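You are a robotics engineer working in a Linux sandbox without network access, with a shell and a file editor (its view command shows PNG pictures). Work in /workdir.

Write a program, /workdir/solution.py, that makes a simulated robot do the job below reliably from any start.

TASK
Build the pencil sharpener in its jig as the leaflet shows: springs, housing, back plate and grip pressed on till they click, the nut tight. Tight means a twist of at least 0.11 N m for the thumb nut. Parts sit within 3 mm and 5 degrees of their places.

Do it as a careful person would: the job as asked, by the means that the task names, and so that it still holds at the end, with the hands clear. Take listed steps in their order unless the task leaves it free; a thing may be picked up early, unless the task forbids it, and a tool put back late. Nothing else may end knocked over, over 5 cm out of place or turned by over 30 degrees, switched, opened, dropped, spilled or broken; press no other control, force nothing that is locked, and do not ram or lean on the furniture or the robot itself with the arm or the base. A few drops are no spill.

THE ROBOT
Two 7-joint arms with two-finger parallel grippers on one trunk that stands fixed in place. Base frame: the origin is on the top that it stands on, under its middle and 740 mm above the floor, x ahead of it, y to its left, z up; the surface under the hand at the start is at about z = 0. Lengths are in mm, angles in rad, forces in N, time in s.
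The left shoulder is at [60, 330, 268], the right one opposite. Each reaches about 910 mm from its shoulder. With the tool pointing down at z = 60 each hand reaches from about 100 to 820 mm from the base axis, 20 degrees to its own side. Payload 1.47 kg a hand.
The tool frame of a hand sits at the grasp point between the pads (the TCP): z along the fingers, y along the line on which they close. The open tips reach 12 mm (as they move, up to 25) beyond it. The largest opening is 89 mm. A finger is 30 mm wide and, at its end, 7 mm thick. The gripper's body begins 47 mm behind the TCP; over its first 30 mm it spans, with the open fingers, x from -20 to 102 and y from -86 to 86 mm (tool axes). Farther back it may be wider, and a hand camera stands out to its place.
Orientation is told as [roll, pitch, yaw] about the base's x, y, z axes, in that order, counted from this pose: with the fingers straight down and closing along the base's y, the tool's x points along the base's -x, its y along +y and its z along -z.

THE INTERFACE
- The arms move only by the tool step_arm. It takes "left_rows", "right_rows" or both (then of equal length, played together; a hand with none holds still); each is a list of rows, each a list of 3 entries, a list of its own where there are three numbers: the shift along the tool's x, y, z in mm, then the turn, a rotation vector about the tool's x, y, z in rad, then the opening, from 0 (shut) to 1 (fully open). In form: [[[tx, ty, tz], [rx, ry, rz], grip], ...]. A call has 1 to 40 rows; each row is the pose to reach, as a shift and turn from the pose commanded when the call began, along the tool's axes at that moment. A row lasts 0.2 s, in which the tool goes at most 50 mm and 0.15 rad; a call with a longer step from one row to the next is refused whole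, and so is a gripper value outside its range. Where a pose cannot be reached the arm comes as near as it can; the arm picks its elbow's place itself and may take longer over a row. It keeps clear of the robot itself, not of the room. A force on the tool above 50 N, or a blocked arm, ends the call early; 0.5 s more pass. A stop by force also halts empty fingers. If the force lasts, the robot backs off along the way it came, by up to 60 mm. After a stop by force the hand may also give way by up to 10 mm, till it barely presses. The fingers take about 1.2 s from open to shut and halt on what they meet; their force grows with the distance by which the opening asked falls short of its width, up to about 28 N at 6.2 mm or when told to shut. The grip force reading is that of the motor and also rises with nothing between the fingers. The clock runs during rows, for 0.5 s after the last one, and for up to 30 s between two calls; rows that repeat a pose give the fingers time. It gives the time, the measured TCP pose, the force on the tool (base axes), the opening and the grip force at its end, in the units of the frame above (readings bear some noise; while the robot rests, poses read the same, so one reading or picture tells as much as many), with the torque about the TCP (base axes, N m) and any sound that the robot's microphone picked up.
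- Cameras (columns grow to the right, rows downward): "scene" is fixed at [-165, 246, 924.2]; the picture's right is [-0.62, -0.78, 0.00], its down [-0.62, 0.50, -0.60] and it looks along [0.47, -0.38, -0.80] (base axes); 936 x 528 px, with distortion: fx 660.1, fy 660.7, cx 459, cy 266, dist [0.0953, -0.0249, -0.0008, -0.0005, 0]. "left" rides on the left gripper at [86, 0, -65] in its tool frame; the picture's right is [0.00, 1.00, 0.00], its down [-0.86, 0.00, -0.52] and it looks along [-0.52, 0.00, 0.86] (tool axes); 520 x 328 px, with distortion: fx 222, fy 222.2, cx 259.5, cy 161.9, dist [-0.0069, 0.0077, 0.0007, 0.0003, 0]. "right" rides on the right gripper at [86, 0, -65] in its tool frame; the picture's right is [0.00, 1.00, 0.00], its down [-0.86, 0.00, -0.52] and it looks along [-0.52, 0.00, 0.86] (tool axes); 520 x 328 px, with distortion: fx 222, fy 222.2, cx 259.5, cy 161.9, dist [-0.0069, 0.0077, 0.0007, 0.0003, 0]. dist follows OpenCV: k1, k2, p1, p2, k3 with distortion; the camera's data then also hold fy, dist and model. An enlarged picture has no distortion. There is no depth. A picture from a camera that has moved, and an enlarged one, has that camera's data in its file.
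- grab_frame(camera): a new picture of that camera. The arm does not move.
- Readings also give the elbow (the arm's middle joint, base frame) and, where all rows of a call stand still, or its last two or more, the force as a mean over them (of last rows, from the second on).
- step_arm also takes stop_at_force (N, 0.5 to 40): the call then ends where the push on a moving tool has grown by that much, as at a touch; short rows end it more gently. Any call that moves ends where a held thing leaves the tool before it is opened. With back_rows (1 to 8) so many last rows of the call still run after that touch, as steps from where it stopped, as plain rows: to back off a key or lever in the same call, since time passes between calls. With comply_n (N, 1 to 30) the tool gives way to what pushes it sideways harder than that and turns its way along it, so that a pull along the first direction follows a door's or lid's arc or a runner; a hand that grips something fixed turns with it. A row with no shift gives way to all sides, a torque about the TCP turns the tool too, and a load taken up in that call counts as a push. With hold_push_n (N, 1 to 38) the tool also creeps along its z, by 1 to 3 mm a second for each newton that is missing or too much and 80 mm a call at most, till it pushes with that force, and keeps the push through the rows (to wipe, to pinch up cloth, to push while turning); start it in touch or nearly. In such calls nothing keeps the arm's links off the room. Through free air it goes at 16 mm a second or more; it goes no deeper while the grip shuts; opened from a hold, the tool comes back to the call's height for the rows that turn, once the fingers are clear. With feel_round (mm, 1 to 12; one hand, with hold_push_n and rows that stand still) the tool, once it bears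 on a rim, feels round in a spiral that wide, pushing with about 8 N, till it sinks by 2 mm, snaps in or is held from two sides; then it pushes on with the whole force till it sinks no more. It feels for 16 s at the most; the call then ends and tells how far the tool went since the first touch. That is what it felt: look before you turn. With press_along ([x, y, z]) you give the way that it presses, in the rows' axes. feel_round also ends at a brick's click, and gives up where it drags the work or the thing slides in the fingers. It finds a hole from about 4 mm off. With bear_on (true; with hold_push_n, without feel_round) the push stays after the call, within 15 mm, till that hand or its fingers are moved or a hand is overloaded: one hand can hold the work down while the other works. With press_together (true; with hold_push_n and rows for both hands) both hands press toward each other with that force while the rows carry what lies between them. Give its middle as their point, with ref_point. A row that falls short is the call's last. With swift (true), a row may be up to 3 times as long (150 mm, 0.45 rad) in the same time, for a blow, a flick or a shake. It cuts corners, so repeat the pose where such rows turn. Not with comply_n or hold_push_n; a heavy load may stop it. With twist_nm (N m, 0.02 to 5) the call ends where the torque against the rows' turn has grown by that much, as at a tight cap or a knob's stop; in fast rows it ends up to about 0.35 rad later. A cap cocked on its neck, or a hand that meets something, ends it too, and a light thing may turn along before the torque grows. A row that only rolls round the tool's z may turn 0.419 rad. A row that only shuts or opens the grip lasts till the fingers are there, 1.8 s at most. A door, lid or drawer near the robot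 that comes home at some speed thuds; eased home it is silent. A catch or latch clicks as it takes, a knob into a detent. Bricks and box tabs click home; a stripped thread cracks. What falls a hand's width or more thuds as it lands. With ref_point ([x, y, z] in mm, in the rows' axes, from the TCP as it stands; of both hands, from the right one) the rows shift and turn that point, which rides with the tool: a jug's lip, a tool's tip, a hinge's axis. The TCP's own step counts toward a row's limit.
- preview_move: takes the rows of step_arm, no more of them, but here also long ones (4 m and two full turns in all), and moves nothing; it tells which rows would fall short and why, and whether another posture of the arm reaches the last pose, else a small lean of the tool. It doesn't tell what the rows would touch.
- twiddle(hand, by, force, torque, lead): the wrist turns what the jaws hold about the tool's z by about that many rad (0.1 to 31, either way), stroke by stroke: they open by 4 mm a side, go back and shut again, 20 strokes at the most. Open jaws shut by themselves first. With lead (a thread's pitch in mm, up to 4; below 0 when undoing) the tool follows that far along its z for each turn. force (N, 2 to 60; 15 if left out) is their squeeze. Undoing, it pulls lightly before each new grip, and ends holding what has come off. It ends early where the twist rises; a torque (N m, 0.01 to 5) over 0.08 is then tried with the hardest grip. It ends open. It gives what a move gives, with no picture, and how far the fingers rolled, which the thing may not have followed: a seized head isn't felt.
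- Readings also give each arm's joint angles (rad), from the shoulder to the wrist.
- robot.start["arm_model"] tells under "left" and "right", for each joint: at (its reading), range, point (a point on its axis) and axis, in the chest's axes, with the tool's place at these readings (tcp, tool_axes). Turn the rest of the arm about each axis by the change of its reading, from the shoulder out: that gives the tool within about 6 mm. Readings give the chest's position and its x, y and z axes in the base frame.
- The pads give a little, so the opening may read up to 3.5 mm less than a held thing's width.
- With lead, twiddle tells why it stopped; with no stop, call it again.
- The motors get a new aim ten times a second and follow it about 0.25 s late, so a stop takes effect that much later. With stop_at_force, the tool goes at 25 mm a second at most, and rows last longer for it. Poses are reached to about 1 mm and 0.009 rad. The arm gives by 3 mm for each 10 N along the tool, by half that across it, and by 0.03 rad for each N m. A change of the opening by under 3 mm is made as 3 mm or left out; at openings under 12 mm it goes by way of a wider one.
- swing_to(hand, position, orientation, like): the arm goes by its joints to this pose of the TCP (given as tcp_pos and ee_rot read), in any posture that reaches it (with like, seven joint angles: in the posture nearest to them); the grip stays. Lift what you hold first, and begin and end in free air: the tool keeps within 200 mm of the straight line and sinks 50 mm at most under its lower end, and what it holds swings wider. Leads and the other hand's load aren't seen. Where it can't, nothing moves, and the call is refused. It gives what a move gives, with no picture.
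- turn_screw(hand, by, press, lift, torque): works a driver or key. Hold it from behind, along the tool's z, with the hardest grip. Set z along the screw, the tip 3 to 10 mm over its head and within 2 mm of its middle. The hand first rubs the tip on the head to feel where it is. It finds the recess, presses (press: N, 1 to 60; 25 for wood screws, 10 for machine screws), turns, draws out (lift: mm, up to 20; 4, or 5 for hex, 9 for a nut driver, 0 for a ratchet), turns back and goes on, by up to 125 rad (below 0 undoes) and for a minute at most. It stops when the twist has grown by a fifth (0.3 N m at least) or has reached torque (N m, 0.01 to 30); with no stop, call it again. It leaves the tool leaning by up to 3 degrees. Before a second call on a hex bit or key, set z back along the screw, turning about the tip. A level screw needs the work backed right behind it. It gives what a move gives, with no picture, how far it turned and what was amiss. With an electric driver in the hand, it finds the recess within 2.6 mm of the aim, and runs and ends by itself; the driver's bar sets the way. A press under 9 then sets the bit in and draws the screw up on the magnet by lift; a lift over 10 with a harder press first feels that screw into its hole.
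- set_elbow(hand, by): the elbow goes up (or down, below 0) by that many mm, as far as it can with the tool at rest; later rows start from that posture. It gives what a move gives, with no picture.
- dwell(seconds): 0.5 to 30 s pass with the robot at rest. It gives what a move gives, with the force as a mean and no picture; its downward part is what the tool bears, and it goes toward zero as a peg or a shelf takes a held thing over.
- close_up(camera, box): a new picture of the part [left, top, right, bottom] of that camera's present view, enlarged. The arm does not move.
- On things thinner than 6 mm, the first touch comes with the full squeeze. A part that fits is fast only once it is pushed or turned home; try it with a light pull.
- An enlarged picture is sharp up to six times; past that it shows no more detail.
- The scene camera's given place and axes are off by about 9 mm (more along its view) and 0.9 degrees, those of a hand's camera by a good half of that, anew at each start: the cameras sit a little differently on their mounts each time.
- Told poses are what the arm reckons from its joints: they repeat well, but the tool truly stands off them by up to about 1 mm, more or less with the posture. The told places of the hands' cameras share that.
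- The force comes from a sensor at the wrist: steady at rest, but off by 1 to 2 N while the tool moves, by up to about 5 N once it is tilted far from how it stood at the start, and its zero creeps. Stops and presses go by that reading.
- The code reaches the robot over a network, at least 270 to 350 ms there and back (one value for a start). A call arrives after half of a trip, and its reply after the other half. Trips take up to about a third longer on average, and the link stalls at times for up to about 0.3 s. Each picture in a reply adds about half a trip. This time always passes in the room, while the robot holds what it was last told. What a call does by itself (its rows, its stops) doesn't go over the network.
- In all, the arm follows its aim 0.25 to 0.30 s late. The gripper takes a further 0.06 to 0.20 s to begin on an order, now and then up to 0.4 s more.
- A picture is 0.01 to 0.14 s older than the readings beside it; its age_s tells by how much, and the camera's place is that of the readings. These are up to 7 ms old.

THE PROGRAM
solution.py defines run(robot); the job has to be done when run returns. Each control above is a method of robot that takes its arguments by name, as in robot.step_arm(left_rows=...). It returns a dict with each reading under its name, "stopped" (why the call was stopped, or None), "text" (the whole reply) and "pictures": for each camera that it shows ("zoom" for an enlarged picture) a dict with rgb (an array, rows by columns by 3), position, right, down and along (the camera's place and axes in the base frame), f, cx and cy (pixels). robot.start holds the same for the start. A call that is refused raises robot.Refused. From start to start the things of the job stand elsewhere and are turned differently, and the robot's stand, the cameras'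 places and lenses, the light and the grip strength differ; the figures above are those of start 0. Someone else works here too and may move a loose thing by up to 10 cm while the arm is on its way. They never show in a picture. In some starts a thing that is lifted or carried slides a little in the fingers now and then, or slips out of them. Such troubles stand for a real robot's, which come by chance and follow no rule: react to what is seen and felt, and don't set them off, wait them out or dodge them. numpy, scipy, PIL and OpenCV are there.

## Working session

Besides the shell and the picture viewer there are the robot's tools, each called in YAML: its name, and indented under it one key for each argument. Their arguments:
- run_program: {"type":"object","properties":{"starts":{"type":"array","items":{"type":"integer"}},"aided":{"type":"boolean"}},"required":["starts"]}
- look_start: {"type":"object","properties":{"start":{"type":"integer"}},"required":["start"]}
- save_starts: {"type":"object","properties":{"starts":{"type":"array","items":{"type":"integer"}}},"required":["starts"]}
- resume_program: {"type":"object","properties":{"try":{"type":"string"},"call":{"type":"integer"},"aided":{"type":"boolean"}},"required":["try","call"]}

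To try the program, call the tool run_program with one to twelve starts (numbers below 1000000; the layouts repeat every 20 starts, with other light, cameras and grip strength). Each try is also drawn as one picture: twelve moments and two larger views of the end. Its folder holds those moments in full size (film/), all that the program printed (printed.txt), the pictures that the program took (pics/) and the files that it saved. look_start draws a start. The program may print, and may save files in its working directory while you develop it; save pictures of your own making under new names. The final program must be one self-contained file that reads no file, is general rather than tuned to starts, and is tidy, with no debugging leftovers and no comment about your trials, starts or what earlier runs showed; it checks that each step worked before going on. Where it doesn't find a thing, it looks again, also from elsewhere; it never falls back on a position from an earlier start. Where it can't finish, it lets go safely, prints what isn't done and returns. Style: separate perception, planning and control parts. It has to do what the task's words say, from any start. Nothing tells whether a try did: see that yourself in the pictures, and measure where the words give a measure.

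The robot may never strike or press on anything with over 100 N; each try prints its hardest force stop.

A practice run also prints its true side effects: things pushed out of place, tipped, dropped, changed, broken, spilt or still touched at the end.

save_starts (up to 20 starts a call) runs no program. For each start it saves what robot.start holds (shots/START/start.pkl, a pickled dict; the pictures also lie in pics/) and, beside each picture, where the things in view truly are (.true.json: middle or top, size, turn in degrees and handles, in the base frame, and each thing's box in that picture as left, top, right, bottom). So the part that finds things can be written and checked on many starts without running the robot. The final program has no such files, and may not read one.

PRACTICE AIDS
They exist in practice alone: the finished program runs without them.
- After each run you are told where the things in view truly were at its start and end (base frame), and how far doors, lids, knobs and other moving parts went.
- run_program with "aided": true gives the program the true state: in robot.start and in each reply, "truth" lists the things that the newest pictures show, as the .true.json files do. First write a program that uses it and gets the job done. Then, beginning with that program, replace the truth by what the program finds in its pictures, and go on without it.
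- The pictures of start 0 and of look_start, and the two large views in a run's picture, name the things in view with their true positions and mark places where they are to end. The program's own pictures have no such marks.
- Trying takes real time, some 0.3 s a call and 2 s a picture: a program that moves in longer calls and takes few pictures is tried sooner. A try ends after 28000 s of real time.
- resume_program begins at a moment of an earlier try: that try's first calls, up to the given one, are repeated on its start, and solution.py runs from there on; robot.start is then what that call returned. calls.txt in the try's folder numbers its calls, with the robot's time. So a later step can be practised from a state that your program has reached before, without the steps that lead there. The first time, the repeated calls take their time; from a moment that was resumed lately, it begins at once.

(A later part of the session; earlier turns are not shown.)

View /workdir/pics/o.png

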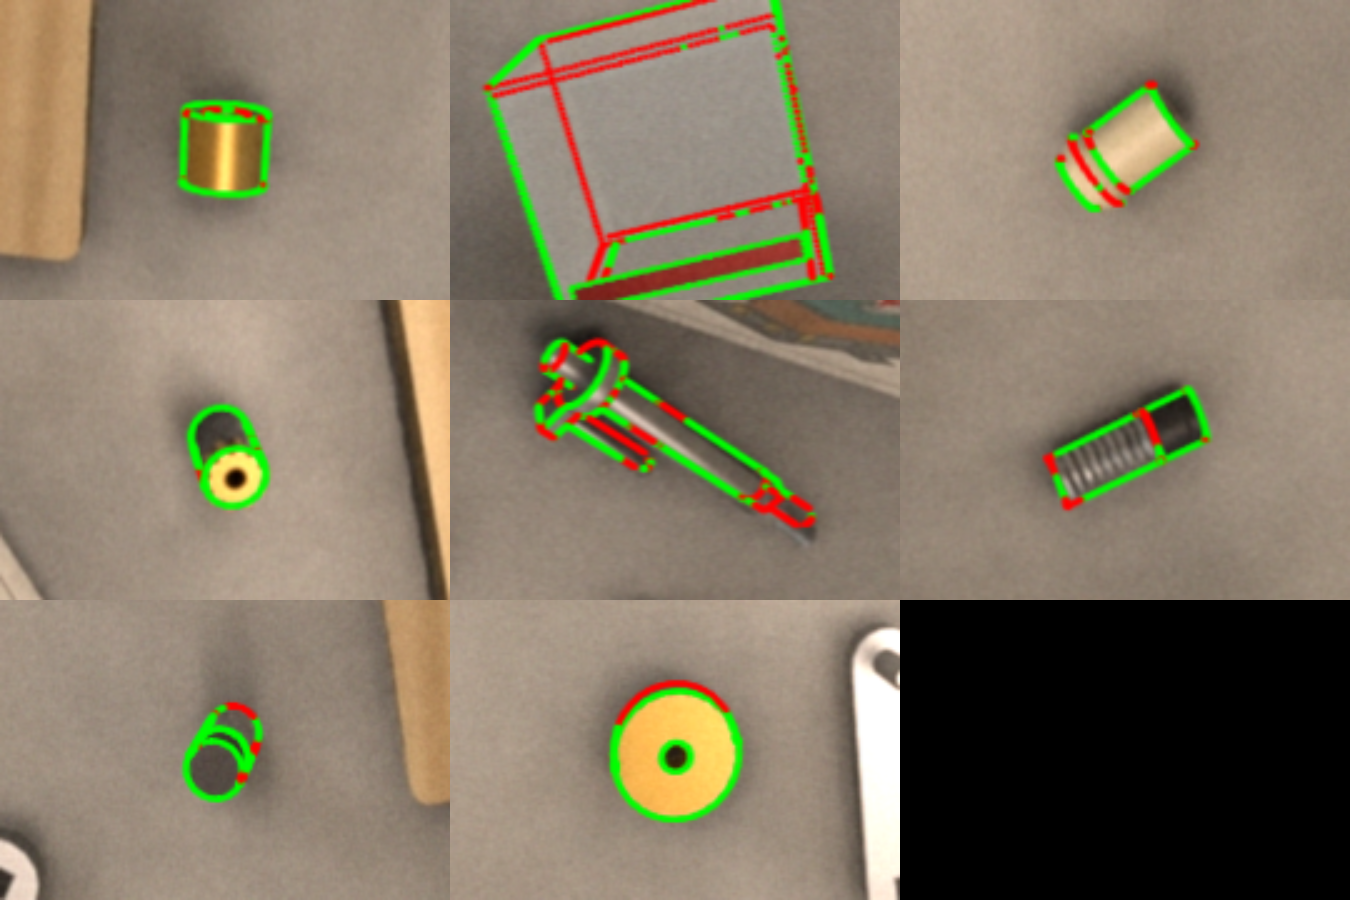

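```bash
cd /workdir; wc -l src/*.py; cat src/00_head.py src/10_shape.py src/15_parts.py
```

```text
   123 src/00_head.py
   231 src/10_shape.py
   332 src/15_parts.py
   164 src/20_view.py
    71 src/30_fit.py
   191 src/35_search.py
    88 src/36_fallen.py
   185 src/38_world.py
   401 src/40_plan.py
   179 src/50_control.py
   427 src/60_job.py
  2392 total
"""Builds the pencil sharpener in its jig, step by step as the leaflet shows.

Sections: geometry, part models, perception, planning, control, the job.
Lengths are in mm, angles in rad, forces in N.  Poses are 4x4 matrices.
A hand's frame has its origin at the TCP, z towards the wrist and x away from the camera.
The jig's frame has its origin under the spindle, on the table, and x towards the chuck's tabs.
"""
from contextlib import suppress
from copy import copy
from dataclasses import dataclass, field, replace
from functools import cached_property, partial
from itertools import islice, product

import cv2
import numpy as np
from scipy.spatial import Delaunay, cKDTree
from scipy.spatial.transform import Rotation

# =============================================================================
# Geometry
# =============================================================================

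def rigid(rotation=np.eye(3), position=(0, 0, 0)):
    pose = np.eye(4)
    pose[:3, :3], pose[:3, 3] = rotation, position
    return pose


def flat(x=0.0, y=0.0, z=0.0, yaw=0.0):
    """Pose of an upright thing."""
    c, s = np.cos(yaw), np.sin(yaw)
    return rigid([[c, -s, 0], [s, c, 0], [0, 0, 1]], (x, y, z))


def leaning(lean):
    """A turn about y that tips z towards -x."""
    return from_vector([0, 0, 0, 0, -lean, 0])


def inverse(pose):
    return rigid(pose[:3, :3].T, -pose[:3, :3].T @ pose[:3, 3])


def apply(pose, points):
    return np.asarray(points, float) @ pose[:3, :3].T + pose[:3, 3]


def apply_all(poses, points):
    """One point, or one for each, moved by each of many poses."""
    return (poses[:, :3, :3] @ np.asarray(points)[..., None])[..., 0] + poses[:, :3, 3]


def from_vector(vector):
    """Pose from a shift and a rotation vector, or many poses from as many rows."""
    vector = np.array(vector, float)
    pose = np.zeros((*vector.shape[:-1], 4, 4))
    pose[..., :3, :3], pose[..., :3, 3], pose[..., 3, 3] = Rotation.from_rotvec(vector[..., 3:]).as_matrix(), vector[..., :3], 1
    return pose


def to_vector(pose):
    return np.r_[pose[:3, 3], Rotation.from_matrix(pose[:3, :3]).as_rotvec()]


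def shifted(pose, dx=0.0, dy=0.0, dz=0.0):
    return flat(dx, dy, dz) @ pose


def yaw_of(pose):
    return float(np.arctan2(-pose[0, 1], pose[1, 1]))


def upright(pose):
    return flat(*pose[:3, 3], yaw_of(pose))


def between(a, b, share):
    return a @ from_vector(share * to_vector(inverse(a) @ b))


def steps_along(poses, shift, turn):
    """The poses after the first, with others put between them so that no step is longer than this shift and turn."""
    path = []
    for start, goal in zip(poses, poses[1:]):
        step = to_vector(inverse(start) @ goal)
        n = int(max(1, np.ceil(np.linalg.norm(step[:3]) / shift), np.ceil(np.linalg.norm(step[3:]) / turn)))
        path += [between(start, goal, (i + 1) / n) for i in range(n)]
    return path


def distance(a, b):
    return float(np.linalg.norm(a[:3, 3] - b[:3, 3]))


def distance_across(a, b):
    return float(np.linalg.norm(a[:2, 3] - b[:2, 3]))


def grid(low, high, step):
    x, y = np.meshgrid(np.arange(low[0] + step / 2, high[0], step), np.arange(low[1] + step / 2, high[1], step))
    return np.c_[x.ravel(), y.ravel()]


def at_height(xy, z):
    return np.c_[xy, np.full(len(xy), z)]


def tilt_of(pose):
    return float(np.arccos(np.clip(pose[2, 2], -1, 1)))


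def wrap(angle, period=2 * np.pi):
    return (angle + period / 2) % period - period / 2


def unit(vectors):
    return vectors / np.maximum(np.linalg.norm(vectors, axis=-1, keepdims=True), 1e-9)


def cross2(a, b):
    return a[..., 0] * b[..., 1] - a[..., 1] * b[..., 0]


# =============================================================================
# Part models
# =============================================================================

TABLE_HEIGHT = 0.4
ROUND = 24


@dataclass
class Prism:
    """An upright solid between two heights; its first loop is the outline, the others are holes."""
    loops: list
    low: float
    high: float
    colour: str = ""
    clear: bool = False

    def __post_init__(self):
        self.starts = np.vstack(self.loops)
        self.runs = np.vstack([np.roll(loop, -1, 0) - loop for loop in self.loops])
        self.corner_min, self.corner_max = self.starts.min(0), self.starts.max(0)

    def covers(self, xy):
        rise = xy[:, None, 1] - self.starts[:, 1]
        spans = (rise >= 0) != (rise - self.runs[:, 1] >= 0)
        left = cross2(self.runs, xy[:, None] - self.starts) * self.runs[:, 1] > 0
        return (spans & left).sum(1) % 2 == 1

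    @cached_property
    def corners(self):
        return np.r_[at_height(self.loops[0], self.low), at_height(self.loops[0], self.high)]

    def face(self, step):
        """Points inside the top face."""
        xy = grid(self.corner_min, self.corner_max, step)
        return at_height(xy[self.covers(xy)], self.high)

    def border(self, step):
        """Points round the top face."""
        counts = np.ceil(np.linalg.norm(self.runs, axis=1) / step).astype(int)
        xy = [start + np.outer(np.arange(n) / max(n, 1), run) for start, run, n in zip(self.starts, self.runs, counts)]
        return at_height(np.vstack(xy), self.high)

    def blocks(self, points, eye):
        """Which of the sight lines from the points to the eye pass through this solid."""
        rays = eye - points
        slope = np.where(np.abs(rays[:, 2]) < 1e-6, 1e-6, rays[:, 2])
        t = np.sort(np.c_[self.low - points[:, 2], self.high - points[:, 2]] / slope[:, None], axis=1).clip(0, 1)
        a, b = points[:, :2] + t[:, :1] * rays[:, :2], points[:, :2] + t[:, 1:] * rays[:, :2]
        near = np.flatnonzero((t[:, 1] > t[:, 0]) & (np.maximum(a, b) > self.corner_min).all(1)
                              & (np.minimum(a, b) < self.corner_max).all(1))
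        hit = np.zeros(len(points), bool)
        if len(near):
            a, step = a[near], (b - a)[near, None]
            gap = self.starts - a[:, None]
            det = cross2(step, self.runs) + 1e-12
            s, u = cross2(gap, self.runs) / det, cross2(gap, step) / det
            hit[near] = ((s > 0) & (s < 1) & (u >= 0) & (u < 1)).any(1) | self.covers(a)
        return hit


class Shape:
    """A rigid thing: solids that hide and collide, and points on the edges that a camera can see.

    An edge point has a tangent and an outward direction.  With a radius it lies inside a rounded
    edge or on a cylinder's axis, and what is seen is the silhouette at that distance from it.
    """

    def __init__(self, spacing=1.0):
        self.spacing = spacing
        self.prisms = []
        self.rows = []
        self._edges = None

    @property
    def edges(self):
        if self._edges is None:
            table = np.vstack(self.rows)
            self._edges = table[:, :3], table[:, 3:6], table[:, 6:9], table[:, 9], table[:, 10]
        return self._edges

    @cached_property
    def tops(self):
        """Points on what a hand meets from above."""
        return np.vstack([points for p in self.prisms for points in (p.border(4 * self.spacing), p.face(8 * self.spacing))])

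    @cached_property
    def corners(self):
        """Points that span the shape, and its origin, which is where it stands."""
        return np.vstack([prism.corners for prism in self.prisms] + [(0, 0, 0)])

    @cached_property
    def radius(self):
        return float(np.linalg.norm(self.corners[:, :2], axis=1).max())
< truncated lines 268-382 >
...])
        whole.prisms += [Prism([loop @ turn[:2, :2] + (x, y) for loop in p.loops], p.low + z, p.high + z, p.colour, p.clear)
                         for p in shape.prisms]
    return whole


def corner_arcs(x0, x1, y0, y1, corners):
    back, front = corners
    return [(x1 - front, y1 - front, front, 0.0), (x0 + back, y1 - back, back, np.pi / 2),
            (x0 + back, y0 + back, back, np.pi), (x1 - front, y0 + front, front, 1.5 * np.pi)]


def rectangle(x0, x1, y0, y1, corners=(0, 0)):
    return np.array([(x + r * np.cos(start + a), y + r * np.sin(start + a))
                     for x, y, r, start in corner_arcs(x0, x1, y0, y1, corners)
                     for a in np.linspace(0, np.pi / 2, 7 if r > 0 else 1)])


def circle(x, y, r):
    angle = np.linspace(0, 2 * np.pi, 16 if r < 6 else 32, endpoint=False)
    return np.c_[x + r * np.cos(angle), y + r * np.sin(angle)]


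BODY = (-82, 30, -29, 29)
BODY_CORNERS = (4.4, 13.5)
RODS = [(16.5, 16.5), (-16.5, -16.5)]
POSTS = [(-16.5, 16.5), (16.5, -16.5)]
ROLLER_ORBIT, CRANK_LENGTH = 10.5, 46.0


def jig_shape():
    shape = Shape(1.2)
    shape.box(-96, 54, -45, 45, 0, 10, "dark", corners=(4, 4), bevel=0.9)
    shape.box(-85.5, -29.5, -34, 34, 10, 22.5, "grey")
    shape.guide(-29.5, -23.5, -20, 20, 10, 15.5, "grey", 1.0, 1.5)
    for side in (1, -1):
        shape.box(-38, -14, side * 45, side * 67, 0, 3, "dark")
        shape.guide(6, 22, side * 23.5, side * 35.5, 10, 22.5, "grey", 1.0, 1.5)
        shape.guide(23.5, 29.5, side * 16, side * 22, 10, 15.5, "grey", 1.0, 1.5)
        for x0, x1, y0, y1 in ((-78, -66, 29.5, 35.5), (6, 18, 29.5, 35.5), (-88.5, -82.5, 12, 24), (30.5, 34.5, 16, 22)):
            shape.guide(x0, x1, side * y0, side * y1, 10, 28, "brass", 1.0, 2.0)
    return shape


def block_shape():
    shape = Shape(1.5)
    shape.box(-100, 100, -25, 25, 0, 12, "wood", corners=(4.4, 4.4), bevel=0.5)
    return shape


def chuck_shape():
    shape = Shape(1.0)
    shape.box(-23, 23, -23, 23, 0, 12, "brass", corners=(7.5, 7.5), bevel=0.7, holes=[circle(0, 0, 5.5)])
    shape.arc(0, 0, 11.5, 5.5, side=-1)
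    for side, (x, y) in zip((1, -1), RODS):
        shape.pin(x, y, 2.5, 12, 46, "steel", 1.5)
        shape.box(23, 40, side * 5, side * 13, 0, 10, "cream", bevel=1, weight=0.5)
    return shape


def front_plate_shape():
    shape = Shape(1.0)
    window, bores = (-75.5, -32.5, -23.5, 23.5), [(0, 0, 4.55)] + [(x, y, 3.1) for x, y in RODS]
    shape.box(*BODY, 0, 8, "teal", BODY_CORNERS, [rectangle(*window)] + [circle(*bore) for bore in bores], bevel=0.5)
    for z in (0, 8):
        shape.rim(*window, z, side=-1)
        for x, y, r in bores:
            shape.arc(x, y, z, r, side=-1)
    shape.cylinder(0, 0, 11, 8, 12.5, "teal", bore=8.4)
    for x, y in POSTS:
        shape.cylinder(x, y, 4, 8, 48, "teal")
        shape.pin(x, y, 2, 48, 58, "teal", 1.2)
    for lip in ((-21, 9, 24, 25.6), (-21, 9, -25.6, -24), (25, 26.6, -9, 9), (-78.6, -77, -9, 9)):
        shape.box(*lip, 8, 12, "teal", bevel=0.6, weight=0.4)
    return shape


def spring_shape():
    shape = Shape(0.5)
    shape.cylinder(0, 0, 5, 0.6, 20, "steel", weight=0.4, foot=1)
    shape.cylinder(0, 0, 5, 20, 29, "black")
    return shape


def drawer_shape():
    shape = Shape(1.0)
    shape.solid(rectangle(-21, 21, -23, 23), 0, 54, "clear", clear=True)
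    for z, inset, weight in ((2, 0, 1.0), (52, 0, 0.7), (54, 1, 0.7)):
        shape.rim(inset - 21, 21 - inset, inset - 23, 23 - inset, z, weight=weight)
    shape.uprights(-21, 21, -23, 23, 2, 52, weight=0.6)
    for side in (1, -1):
        shape.line((21, side * 20, 3), (21, side * 20, 51), (1, 0, 0))
        shape.line((side * 20, -22, 0), (side * 20, 22, 0), (side, 0, 0))
    shape.solid(rectangle(12.1, 16.3, -19.8, 19.8), 54, 54.1, "red")
    shape.rim(12.1, 16.3, -19.8, 19.8, 54.1, weight=2)
    return shape


def sleeve_shape(radius, height, bore, colour):
    shape = Shape(0.5)
    shape.cylinder(0, 0, radius, 0, height, colour, bore=bore, bevel=0.4)
    return shape


def spindle_shape():
    shape = Shape(0.5)
    shape.cylinder(0, 0, 3.5, 2, 10, "steel")
    shape.cylinder(0, 0, 8, 10, 15, "steel")
    shape.box(6.5, 14.8, -4.5, 4.5, 10.5, 14.3, "steel")
    shape.pin(ROLLER_ORBIT, 0, 2, 14.3, 40, "steel", 1.2)
    shape.cylinder(0, 0, 4, 15, 65, "steel")
    shape.box(-2.8, 2.8, -2.8, 2.8, 65, 71, "steel", weight=2, foot=1)
    shape.pin(0, 0, 2.5, 72, 84, "steel", 1.5, taper=1)
    return shape


def roller_shape():
    shape = Shape(0.5)
    shape.cylinder(0, 0, 6, 0, 22, "steel", weight=0.4)
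    shape.solid(circle(0, 0, 5), 22, 28, "brass", [circle(0, 0, 2.3)])
    shape.arc(0, 0, 28, 2.3, side=-1, weight=3)
    return shape


def ring_gear_shape():
    shape = Shape(0.8)
    shape.solid(circle(0, 0, 21), 0, 8, "cream", [circle(0, 0, 15.5)])
    shape.flanks(0, 0, 21, 0, 8)
    for z, weight in ((0, 0.5), (8, 1.0)):
        shape.arc(0, 0, z, 21, weight=weight)
    for x, y in POSTS:
        shape.cylinder(x, y, 4.7, 0, 8, "cream", bore=2.4, weight=2)
    return shape


def housing_shape():
    shape = Shape(1.5)
    inside, corners = (-79, 27, -26, 26), (1.4, 10.5)
    shape.box(*BODY, 0, 52, "red", BODY_CORNERS, [rectangle(*inside, corners)])
    for z in (0, 52):
        shape.rim(*inside, z, corners, side=-1)
    return shape


def back_plate_shape():
    shape = Shape(1.2)
    shape.box(*BODY, 3, 11, "teal", BODY_CORNERS, [circle(0, 0, 4.6)], bevel=0.6)
    shape.arc(0, 0, 11, 4.6, side=-1, weight=2)
    return shape


def crank_shape():
    shape = Shape(0.6)
    taper = np.arcsin((9 - 6) / CRANK_LENGTH)
    ends = [(0, 9, -np.pi / 2 - taper, np.pi + 2 * taper), (-CRANK_LENGTH, 6, np.pi / 2 + taper, np.pi - 2 * taper)]
    outline = [(x + r * np.cos(a), r * np.sin(a)) for x, r, start, sweep in ends for a in start + np.linspace(0, sweep, 12)]
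    shape.solid(np.array(outline), 0, 8, "steel", [rectangle(-3.2, 3.2, -3.2, 3.2)])
    for z in (0, 8):
        for x, r, start, sweep in ends:
            shape.arc(x, 0, z, r, start, sweep)
        shape.line((*outline[11], z), (*outline[12], z), (0, 1, 0.5))
        shape.line((*outline[23], z), (*outline[0], z), (0, -1, 0.5))
    for x, r, _, _ in ends:
        shape.flanks(x, 0, r, 0, 8)
    shape.rim(-3.2, 3.2, -3.2, 3.2, 8, side=-1, weight=2.5)
    shape.pin(-CRANK_LENGTH, 0, 2.5, 8, 24, "steel", 1.5)
    return shape


def grip_shape():
    shape = Shape(0.5)
    shape.cylinder(0, 0, 7.6, 0, 16.7, "cream", foot=1)
    for r, high in ((8.6, 20), (6.5, 25)):
        shape.solid(circle(0, 0, r), 19, high, "cream")
        shape.arc(0, 0, high, r)
    return shape


def nut_shape():
    shape = Shape(0.6)
    shape.cylinder(0, 0, 12, 4, 13, "brass", weight=0.5)
    shape.arc(0, 0, 13, 2.8, side=-1, weight=3)
    return shape


def leaflet_shape():
    """A white sheet on a board that leans back towards x."""
    shape = Shape(4.0)
    foot, top, half = np.array([-97.5, 0, 5]), np.array([52, 0, 263]), np.array([0, 210, 0])
    for side, end in ((-1, foot), (1, top)):
        shape.line(foot + side * half, top + side * half, (0, side, 0))
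        shape.line(end - half, end + half, side * unit(top - foot))
    stairs = np.linspace(foot, top, 21)
    for (x0, _, z0), (x1, _, z1) in zip(stairs, stairs[1:]):
        shape.solid(rectangle(x0, x1 + 4, -210, 210), z0 - 5, z1, "white", clear=True)
    return shape


def arm_base_shape():
    shape = Shape(2.0)
    shape.solid(circle(0, 0, 63), 0, 10, "white")
    for low, high in ((0, 30), (30, 60), (60, 100), (100, 150), (150, 210)):
        shape.solid(circle(0, 0, 47), low, high, "white")
    shape.solid(circle(0, 0, 60), 210, 320, "white")
    return shape


def trunk_shape():
    shape = Shape(2.0)
    for low, high in ((0, 20), (20, 60)):
        shape.solid(circle(0, 0, 50), low, high, "dark")
    shape.solid(rectangle(-50, 75, -25, 25), 85, 118, "dark")
    shape.solid(circle(-75, 0, 36), 85, 125, "dark")
    for low in range(120, 720, 40):
        shape.solid(circle(-0.3 * (low - 100), 0, 25), low, low + 40, "dark")
    return shape


FULL_OPENING = 88.8
PAD_HALF_WIDTH = 16.0
TOOL_AXES = np.array([-1.0, 1.0, -1.0])


def finger_reach(opening):
    """How far the tips lie beyond the TCP; the fingers swing on links."""
    return float(np.sqrt(55 ** 2 - (opening / 2 - 8.93) ** 2) - 30.04)


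def finger_boxes(opening):
    """The fingers as boxes (x0, x1, y0, y1, z0) in the hand's frame."""
    tip, gap = -finger_reach(opening), opening / 2
    finger = [(-16, 16, gap, gap + 7, tip), (-8, 8, gap + 7, gap + 14, tip + 8), (-18, 18, gap, gap + 30, tip + 41),
              (-20, 20, gap, gap + 42, tip + 55), (-9, 9, gap, gap + 52, tip + 61)]
    return finger + [(x0, x1, -y1, -y0, z) for x0, x1, y0, y1, z in finger]


def hand_boxes(opening):
    body = [(-24, 24, -53, 53, 48), (-38, 38, -53, 53, 75), (0, 64, -22, 22, 80), (-48, 48, -48, 48, 130)]
    return finger_boxes(opening) + body + [(-104, 0, -40, 40, 67), (-122, 0, -40, 40, 84)]


def fingers_shape(opening):
    """What the fingers hide from the hand's own camera."""
    shape = Shape()
    for x0, x1, y0, y1, z in finger_boxes(opening):
        shape.solid(rectangle(x0, x1, y0, y1), z, 80, "black")
    return shape


@dataclass
class Grasp:
    """Where the fingers take a part: a spot on it, the height of the tips, its width there and the hand's heading.

    aside puts the spot that far towards the camera's edge of the pads.  A leaning hand's tips are lowest at that edge.
    gape is how much wider than the part the fingers are opened.  All this is told in the part's frame, or in one set in it.
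    """
    x: float
    y: float
    tip: float
    width: float
    yaw: float
    aside: float = 0.0
    lean: float = 0.0
    gape: float = 12.0
    frame: np.ndarray = field(default_factory=flat)

    @property
    def hand(self):
        """The hand's pose in the part's frame."""
        corner = flat(self.x, self.y, self.tip, self.yaw) @ flat(self.aside - PAD_HALF_WIDTH) @ leaning(self.lean)
        return self.frame @ corner @ flat(PAD_HALF_WIDTH, 0, finger_reach(self.width))

    @property
    def opening(self):
        return min(self.width + self.gape, FULL_OPENING)


def grasps(x, y, tip, width, yaw=np.pi, ways=2, aside=0.0):
    return [Grasp(x, y, tip, width, yaw + i * 2 * np.pi / ways, aside) for i in range(ways)]


@dataclass(eq=False)
class Part:
    """A thing on the table, and for the sharpener's parts how it is taken and fitted.

    turns: in how many ways it looks the same when turned.  seat: its place in the jig's frame.
    halts: the heights above the seat at which it is lined up, each with the part that it has to meet.
    grasps: how it is held to be fitted, best first.  handles: how else it may be held to be moved.
    rest: the height above the seat at which it comes to a stop, or is let go if the fingers have no room lower down.
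    peek: how far the hand stands back along its x at a halt, so that the part doesn't hide what it has to meet.
    touch: the force at which its last descent is stopped.
    sure: the score from which on a search counts as having found it.
    """
    name: str
    shape: Shape
    turns: int = 1
    seat: np.ndarray = None
    halts: list = ()
    grasps: list = ()
    handles: list = ()
    rest: float = 0.0
    slides_home: bool = False
    clicks: bool = False
    peek: float = 0.0
    touch: float = 5.0
    sure: float = 0.55

    @property
    def tilts(self):
        """How it may come to rest and be taken again: upright, on its side or on its head."""
        return (0, np.pi / 2, np.pi)[:3 if self.turns == ROUND else 2 if self is SPINDLE else 1]

    @property
    def waist(self):
        """The height at which it is taken when it has fallen over: near the top of its widest stretch."""
        return 54.0 if self is SPINDLE else max(self.shape.prisms, key=lambda prism: (prism.corner_max[0], prism.high)).high - 5


CRANK_SAG = 0.16
TRUNK, ARM_BASE = trunk_shape(), arm_base_shape()
JIG = Part("jig", jig_shape(), seat=flat(), sure=0.22)
BLOCK = Part("pegged block", block_shape())
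LEAFLET = Part("leaflet", leaflet_shape())
CHUCK = Part("chuck", chuck_shape(), 1, flat(0, 0, 10), [(21, JIG)], grasps(-11.75, 0, 3, 46),
             grasps(*RODS[0], 20, 5, ways=12) + grasps(*RODS[1], 20, 5, ways=12))
FRONT = Part("front plate", front_plate_shape(), 1, flat(0, 0, 22.5), [(38, JIG)], grasps(-20, 0, 2, 58),
             grasps(*POSTS[0], 28, 8, ways=12) + grasps(*POSTS[1], 28, 8, ways=12))
SPRINGS = [Part(f"spring {i + 1}", spring_shape(), ROUND, flat(x, y, 30.5), [(30, CHUCK)], grasps(0, 0, 20, 10, 0.75 * np.pi),
                rest=2.2, clicks=True) for i, (x, y) in enumerate(RODS)]
BUSH = Part("bush", sleeve_shape(8, 14, 4.05, "brass"), ROUND, flat(0, 0, 30.5), [(48, FRONT), (8, FRONT)],
            grasps(0, 0, 8, 16, 1.25 * np.pi, aside=12.7), grasps(0, 0, 2, 16, ways=1), rest=1.5, slides_home=True, touch=1.5)
DRAWER = Part("drawer", drawer_shape(), 1, flat(-54, 0, 22.5), [(16, FRONT)], grasps(0, 0, 32, 46),
              grasps(0, 0, 32, 42, np.pi / 2), sure=0.42)
SPINDLE = Part("spindle", spindle_shape(), 1, flat(0, 0, 34.5, np.pi), [(14, BUSH)], grasps(0, 0, 46, 8, 0))
ROLLER = Part("roller", roller_shape(), ROUND, flat(-ROLLER_ORBIT, 0, 49.5), [(29, SPINDLE)], grasps(0, 0, 20, 12),
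              rest=13, slides_home=True, peek=3)
RING = Part("ring gear", ring_gear_shape(), 2, flat(0, 0, 70.5), [(14, FRONT)], grasps(0, 0, 2, 42, 0.75 * np.pi),
            [Grasp(0, 0, 1.5, 42, 0.75 * np.pi + turn) for turn in (0, -0.3, 0.3, -0.55, 0.55)] + [Grasp(0, 0, 1.5, 56, np.pi / 4)])
HOUSING = Part("housing", housing_shape(), 1, flat(0, 0, 30.5), [(56, FRONT), (8, FRONT)], grasps(-26, 0, 36, 58),
               grasps(-80.5, 0, 36, 3, np.pi / 2) + grasps(28.5, 0, 36, 3, np.pi / 2), rest=1.4, clicks=True)
BACK = Part("back plate", back_plate_shape(), 1, flat(0, 0, 79.5), [(41, SPINDLE), (7, HOUSING)], grasps(-22, 0, 4.5, 58),
            rest=0.7, clicks=True)
COLLAR = Part("collar", sleeve_shape(9, 8, 4.85, "black"), ROUND, flat(0, 0, 90.5), [(32, SPINDLE)], grasps(0, 0, 2, 18, ways=4),
              grasps(0, 0, 0.6, 18, ways=1), peek=8)
CRANK = Part("crank", crank_shape(), 1, flat(0, 0, 99.5), [(23, SPINDLE)], grasps(-8, 0, 2, 18),
             grasps(-CRANK_LENGTH, 0, 10, 5, ways=24), peek=8)
NUT = Part("thumb nut", nut_shape(), ROUND, flat(0, 0, 107.5), [(15, SPINDLE)], grasps(0, 0, 5, 24, ways=4),
           grasps(0, 0, 0.8, 24, ways=1), rest=5, peek=12, touch=3)
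GRIP = Part("grip", grip_shape(), ROUND, flat(-CRANK_LENGTH, 0, 107.5), [(20, CRANK)], grasps(0, 0, 10, 17, ways=4),
            rest=0.9, clicks=True, peek=6, sure=0.38)
STEPS = [CHUCK, FRONT, *SPRINGS, BUSH, DRAWER, SPINDLE, ROLLER, RING, HOUSING, BACK, COLLAR, CRANK, NUT, GRIP]
PEGS = {SPINDLE: flat(-70, 0, 2), ROLLER: flat(-15, 0, 12), SPRINGS[0]: flat(30, 0, 12), SPRINGS[1]: flat(75, 0, 12)}
TURNING = [SPINDLE, ROLLER, CRANK, NUT, GRIP]
```

```bash
cd /workdir; cat src/20_view.py src/30_fit.py
```

```text
# =============================================================================
# Perception
# =============================================================================

class View:
    """An undistorted picture by a hand's camera (x right, y down, z along the view), and how the hand stood."""

    def __init__(self, picture, hand, mount, opening):
        self.rgb = picture["rgb"]
        self.focal = picture["f"]
        self.centre = np.array([picture["cx"], picture["cy"]])
        self.size = np.array(self.rgb.shape[1::-1])
        self.hand, self.opening, self.fingers = hand, opening, (fingers_shape(opening), hand)
        self.pose = hand @ mount
        self._slopes = {}

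    @cached_property
    def channels(self):
        """Brightness and two colour differences."""
        r, g, b = cv2.split(self.rgb.astype(np.float32))
        return cv2.merge([(r + g + b) / 3, r - g, (r + g) / 2 - b])

    def free_of(self, bodies=()):
        """One in the picture; zero at its border and where the fingers or these bodies are."""
        mask = np.zeros(self.size[::-1], np.float32)
        mask[1:-1, 1:-1] = 1
        for shape, pose in (self.fingers, *bodies):
            for prism in shape.prisms:
                pixels = self.project(apply(pose, prism.corners)).clip(-9999, 9999).astype(np.int32)
                cv2.fillConvexPoly(mask, cv2.convexHull(pixels), 0)
        return cv2.erode(mask, np.ones((7, 7)))

    @cached_property
    def clear(self):
        return self.free_of()

    def sample(self, picture, points):
        """A picture's values where these points show; zero outside it."""
        if not len(points):
            return np.zeros((0, *picture.shape[2:]))
        pixels = self.project(points).astype(np.float32)
        rows = pixels.reshape(len(pixels), -1, 2)
        values = cv2.remap(picture, rows[..., 0], rows[..., 1], cv2.INTER_LINEAR)
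        return values.reshape(*pixels.shape[:-1], *picture.shape[2:])

    def tints(self, points, bodies):
        """Brightness, red over green and yellow over blue, as logarithms, at those of the points that can be seen."""
        points = points[(self.sample(self.clear, points) > 0.99) & ~hidden(points, self.pose[:3, 3], bodies)]
        r, g, b = np.log(self.sample(self.rgb, points) + 6.0).T
        return np.c_[(r + g + b) / 3, r - g, (r + g) / 2 - b]

    def project(self, points):
        local = (points - self.pose[:3, 3]) @ self.pose[:3, :3]
        return self.centre + self.focal * local[..., :2] / np.maximum(local[..., 2:], 1.0)

    def rays(self, pixels):
        pixels = (np.asarray(pixels, float) - self.centre) / self.focal
        return np.concatenate([pixels, np.ones_like(pixels[..., :1])], -1) @ self.pose[:3, :3].T

    def onto_plane(self, pixels, z):
        rays = self.rays(pixels)
        return self.pose[:3, 3] + rays * (z - self.pose[2, 3]) / np.minimum(rays[..., 2:], -1e-3)

    def contains(self, pixels, margin=3):
        return ((pixels > margin) & (pixels < self.size - 1 - margin)).all(-1)

    def slopes(self, blur):
        """The channels' gradients by column and by row, and the brightness."""
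        if blur not in self._slopes:
            picture = cv2.GaussianBlur(self.channels, (0, 0), blur)
            self._slopes[blur] = [cv2.Scharr(picture, -1, dx, 1 - dx, scale=blur / 32) for dx in (1, 0)]
            self._slopes[blur].append(picture[..., 0] + 25.0)
        return self._slopes[blur]

    def edge_strength(self, pixels, normals, offsets, blur):
        """At places along each normal: the slope across the edge, and its contrast if it runs the expected way."""
        tangents = normals[:, ::-1] * [-1, 1]
        across = along = level = 0.0
        for slide in (-1.5 * blur, 0.0, 1.5 * blur):
            at = ((pixels + slide * tangents)[:, None] + offsets[:, None] * normals[:, None]).astype(np.float32)
            gx, gy, light = (cv2.remap(g, at[..., 0], at[..., 1], cv2.INTER_LINEAR, borderMode=cv2.BORDER_REPLICATE)
                             for g in self.slopes(blur))
            across = across + gx * normals[:, None, :1] + gy * normals[:, None, 1:]
            along = along + gx * tangents[:, None, :1] + gy * tangents[:, None, 1:]
            level = level + light
        size = np.linalg.norm(across, axis=2)
        return size, np.maximum(0.0, size - 0.8 * np.linalg.norm(along, axis=2)) / level


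def hidden(points, eye, bodies):
    """Which points the bodies, as (shape, pose), hide from the eye."""
    result = np.zeros(len(points), bool)
    for shape, pose in bodies:
        back = inverse(pose)
        local, local_eye = apply(back, points), apply(back, eye)
        behind = np.flatnonzero(~result & shape.bounds.blocks(local, local_eye))
        for prism in shape.prisms:
            if len(behind) and not prism.clear:
                hit = prism.blocks(local[behind], local_eye)
                result[behind[hit]], behind = True, behind[~hit]
    return result


def contour(shape, pose, eye):
    """The shape's edge points as seen from the eye: places, tangents, outward directions and which of them exist."""
    points, tangents, outward, radius, _ = shape.edges
    standing = (radius > 0) & (np.abs(tangents[:, 2]) > 0.99)
    points, tangents, outward = apply(pose, points), tangents @ pose[:3, :3].T, outward @ pose[:3, :3].T
    sight = unit(points - eye)
    side = unit(np.cross(tangents, sight))
    facing = (side * outward).sum(1)
    side[facing < -1e-6] *= -1
    on_corner = np.abs(outward).sum(1) > 1e-6
    exists = ~(standing & on_corner & (np.abs(facing) < 0.7))
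    outward = np.where(standing[:, None], side, outward)
    on_silhouette = standing | ((outward * sight).sum(1) > -0.35)
    side = np.where(on_silhouette[:, None], side, unit(outward + 0.5 * pose[:3, 2]))
    return points + radius[:, None] * side, tangents, outward, exists


class EdgeTrace:
    """The visible edge points of a shape in one view, with the picture's edges along their normals."""

    def __init__(self, view, shape, pose, others, reach, blur=1.0):
        eye = view.pose[:3, 3]
        points, tangents, outward, exists = contour(shape, pose, eye)
        pixels = view.project(points)
        index = np.flatnonzero(exists & view.contains(pixels))
        index = index[~hidden(points[index] + 0.25 * outward[index], eye, [(shape, pose)])]
        free = points[index] + 0.25 * outward[index] + 0.8 * unit(eye - points[index])
        index = index[~hidden(free, eye, [view.fingers, *others])]
        self.view, self.index = view, index
        self.points, self.pixels = points[index], pixels[index]
        run = view.project(self.points + 0.01 * tangents[index]) - self.pixels
        self.normals = unit(run)[:, ::-1] * [1, -1]
        self.scale = view.focal / np.linalg.norm(pose[:3, 3] - eye)
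        self.weights = shape.edges[4][index] * np.minimum(1.0, np.linalg.norm(run, axis=1) / 0.01 / self.scale + 0.1)
        steps = int(np.ceil(max(4.0, reach * self.scale) / (0.6 * blur)))
        self.offsets = np.arange(-steps, steps + 1) * 0.6 * blur
        if len(index):
            size, strength = view.edge_strength(self.pixels, self.normals, self.offsets, blur)
            self._find_peaks(size, strength)

    def _find_peaks(self, size, strength):
        before, here, after = size[:, :-2], size[:, 1:-1], size[:, 2:]
        peak = (here > before) & (here >= after)
        quality = strength[:, 1:-1] ** 2
        quality = np.where(peak, quality / (quality + 0.025 ** 2), 0.0)
        bend = np.minimum(before - 2 * here + after, -1e-9)
        place = self.offsets[1:-1] + np.clip(0.5 * (before - after) / bend, -1, 1) * (self.offsets[1] - self.offsets[0])
        best = np.argsort(-quality, axis=1)[:, :max(4, len(self.offsets) // 8)]
        self.peaks, self.quality = np.take_along_axis(place, best, 1), np.take_along_axis(quality, best, 1)

    def displacement(self, points):
        return ((self.view.project(points) - self.pixels) * self.normals).sum(-1)

    def match(self, shift, width):
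        """For edge points shifted along their normals: how far off the picture's edge is, and how sure that is."""
        miss = self.peaks - shift[:, None]
        share = self.quality * np.exp(-0.5 * (miss / width) ** 2)
        total = share.sum(1)
        return (share * miss).sum(1) / (total + 1e-9), total / (total + 0.25), share.max(1)


@dataclass
class Fit:
    """A pose found in pictures, and the share of its edges that the pictures bear out."""
    pose: np.ndarray
    score: float


def best_of(fits):
    return max(fits, key=lambda fit: fit.score, default=Fit(flat(), 0.0))


def sensitivities(trace, pivot):
    """How far each edge point moves across its edge, in pixels, for small shifts and turns about the pivot."""
    arms = trace.points - pivot[:3, 3]
    moves = [np.broadcast_to(axis, arms.shape) for axis in pivot[:3, :3].T]
    moves += [np.cross(axis, arms) for axis in pivot[:3, :3].T]
    return np.stack([trace.displacement(trace.points + 1e-4 * move) / 1e-4 for move in moves], 1)


def traces_of(views, shape, pose, others, width):
    traces = []
    for view in views:
        scale = view.focal / np.linalg.norm(pose[:3, 3] - view.pose[:3, 3])
        trace = EdgeTrace(view, shape, pose, others, 2.5 * width, 1.0 if width * scale < 5 else 2.0)
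        if len(trace.index):
            traces.append(trace)
    return traces


def settle(traces, jacobians, width, spread, offset):
    """The step in the unknowns that lays the edge points on the pictures' edges, given their prior spread."""
    step = np.zeros(len(spread))
    for _ in range(8):
        matrix, pull = np.diag(spread ** -2.0), -(offset + step) / spread ** 2
        for trace, jacobian in zip(traces, jacobians):
            pixels = max(0.8, width * trace.scale)
            miss, sure, _ = trace.match(jacobian @ step, pixels)
            weight = sure * trace.weights / (3 * pixels ** 2)
            matrix += jacobian.T @ (jacobian * weight[:, None])
            pull += jacobian.T @ (weight * miss)
        step += np.linalg.solve(matrix, pull)
    return step


def rate(views, shape, pose, others=(), width=0.25):
    traces = traces_of(views, shape, pose, others, width)
    if not traces:
        return Fit(pose, 0.0)
    found = np.concatenate([t.match(np.zeros(len(t.index)), max(1.0, width * t.scale))[2] for t in traces])
    weights = np.concatenate([t.weights for t in traces])
    return Fit(pose, float(found @ weights / (weights.sum() + 3)))


def likeliest(views, shape, poses, others, count):
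    """The poses, of many rough ones, that the views bear out best."""
    return sorted(poses, key=lambda pose: -rate(views, shape, pose, others, 1.5).score)[:count]


def refine(views, shape, pose, spread, others=(), widths=(1.5, 0.8, 0.4, 0.2, 0.2), pivot=None, width=0.25):
    """Fits a shape's pose; spread is the uncertainty of the given pose along and about the pivot's axes."""
    pivot = pose if pivot is None else pivot
    spread, rest = np.array(spread, float), inverse(pivot) @ pose
    offset = np.zeros(6)
    for stage in widths:
        frame = pivot @ from_vector(offset)
        traces = traces_of(views, shape, frame @ rest, others, stage)
        step = settle(traces, [sensitivities(trace, frame) for trace in traces], stage, spread, offset)
        offset = to_vector(from_vector(offset) @ from_vector(step))
    return rate(views, shape, pivot @ from_vector(offset) @ rest, others, width)
```

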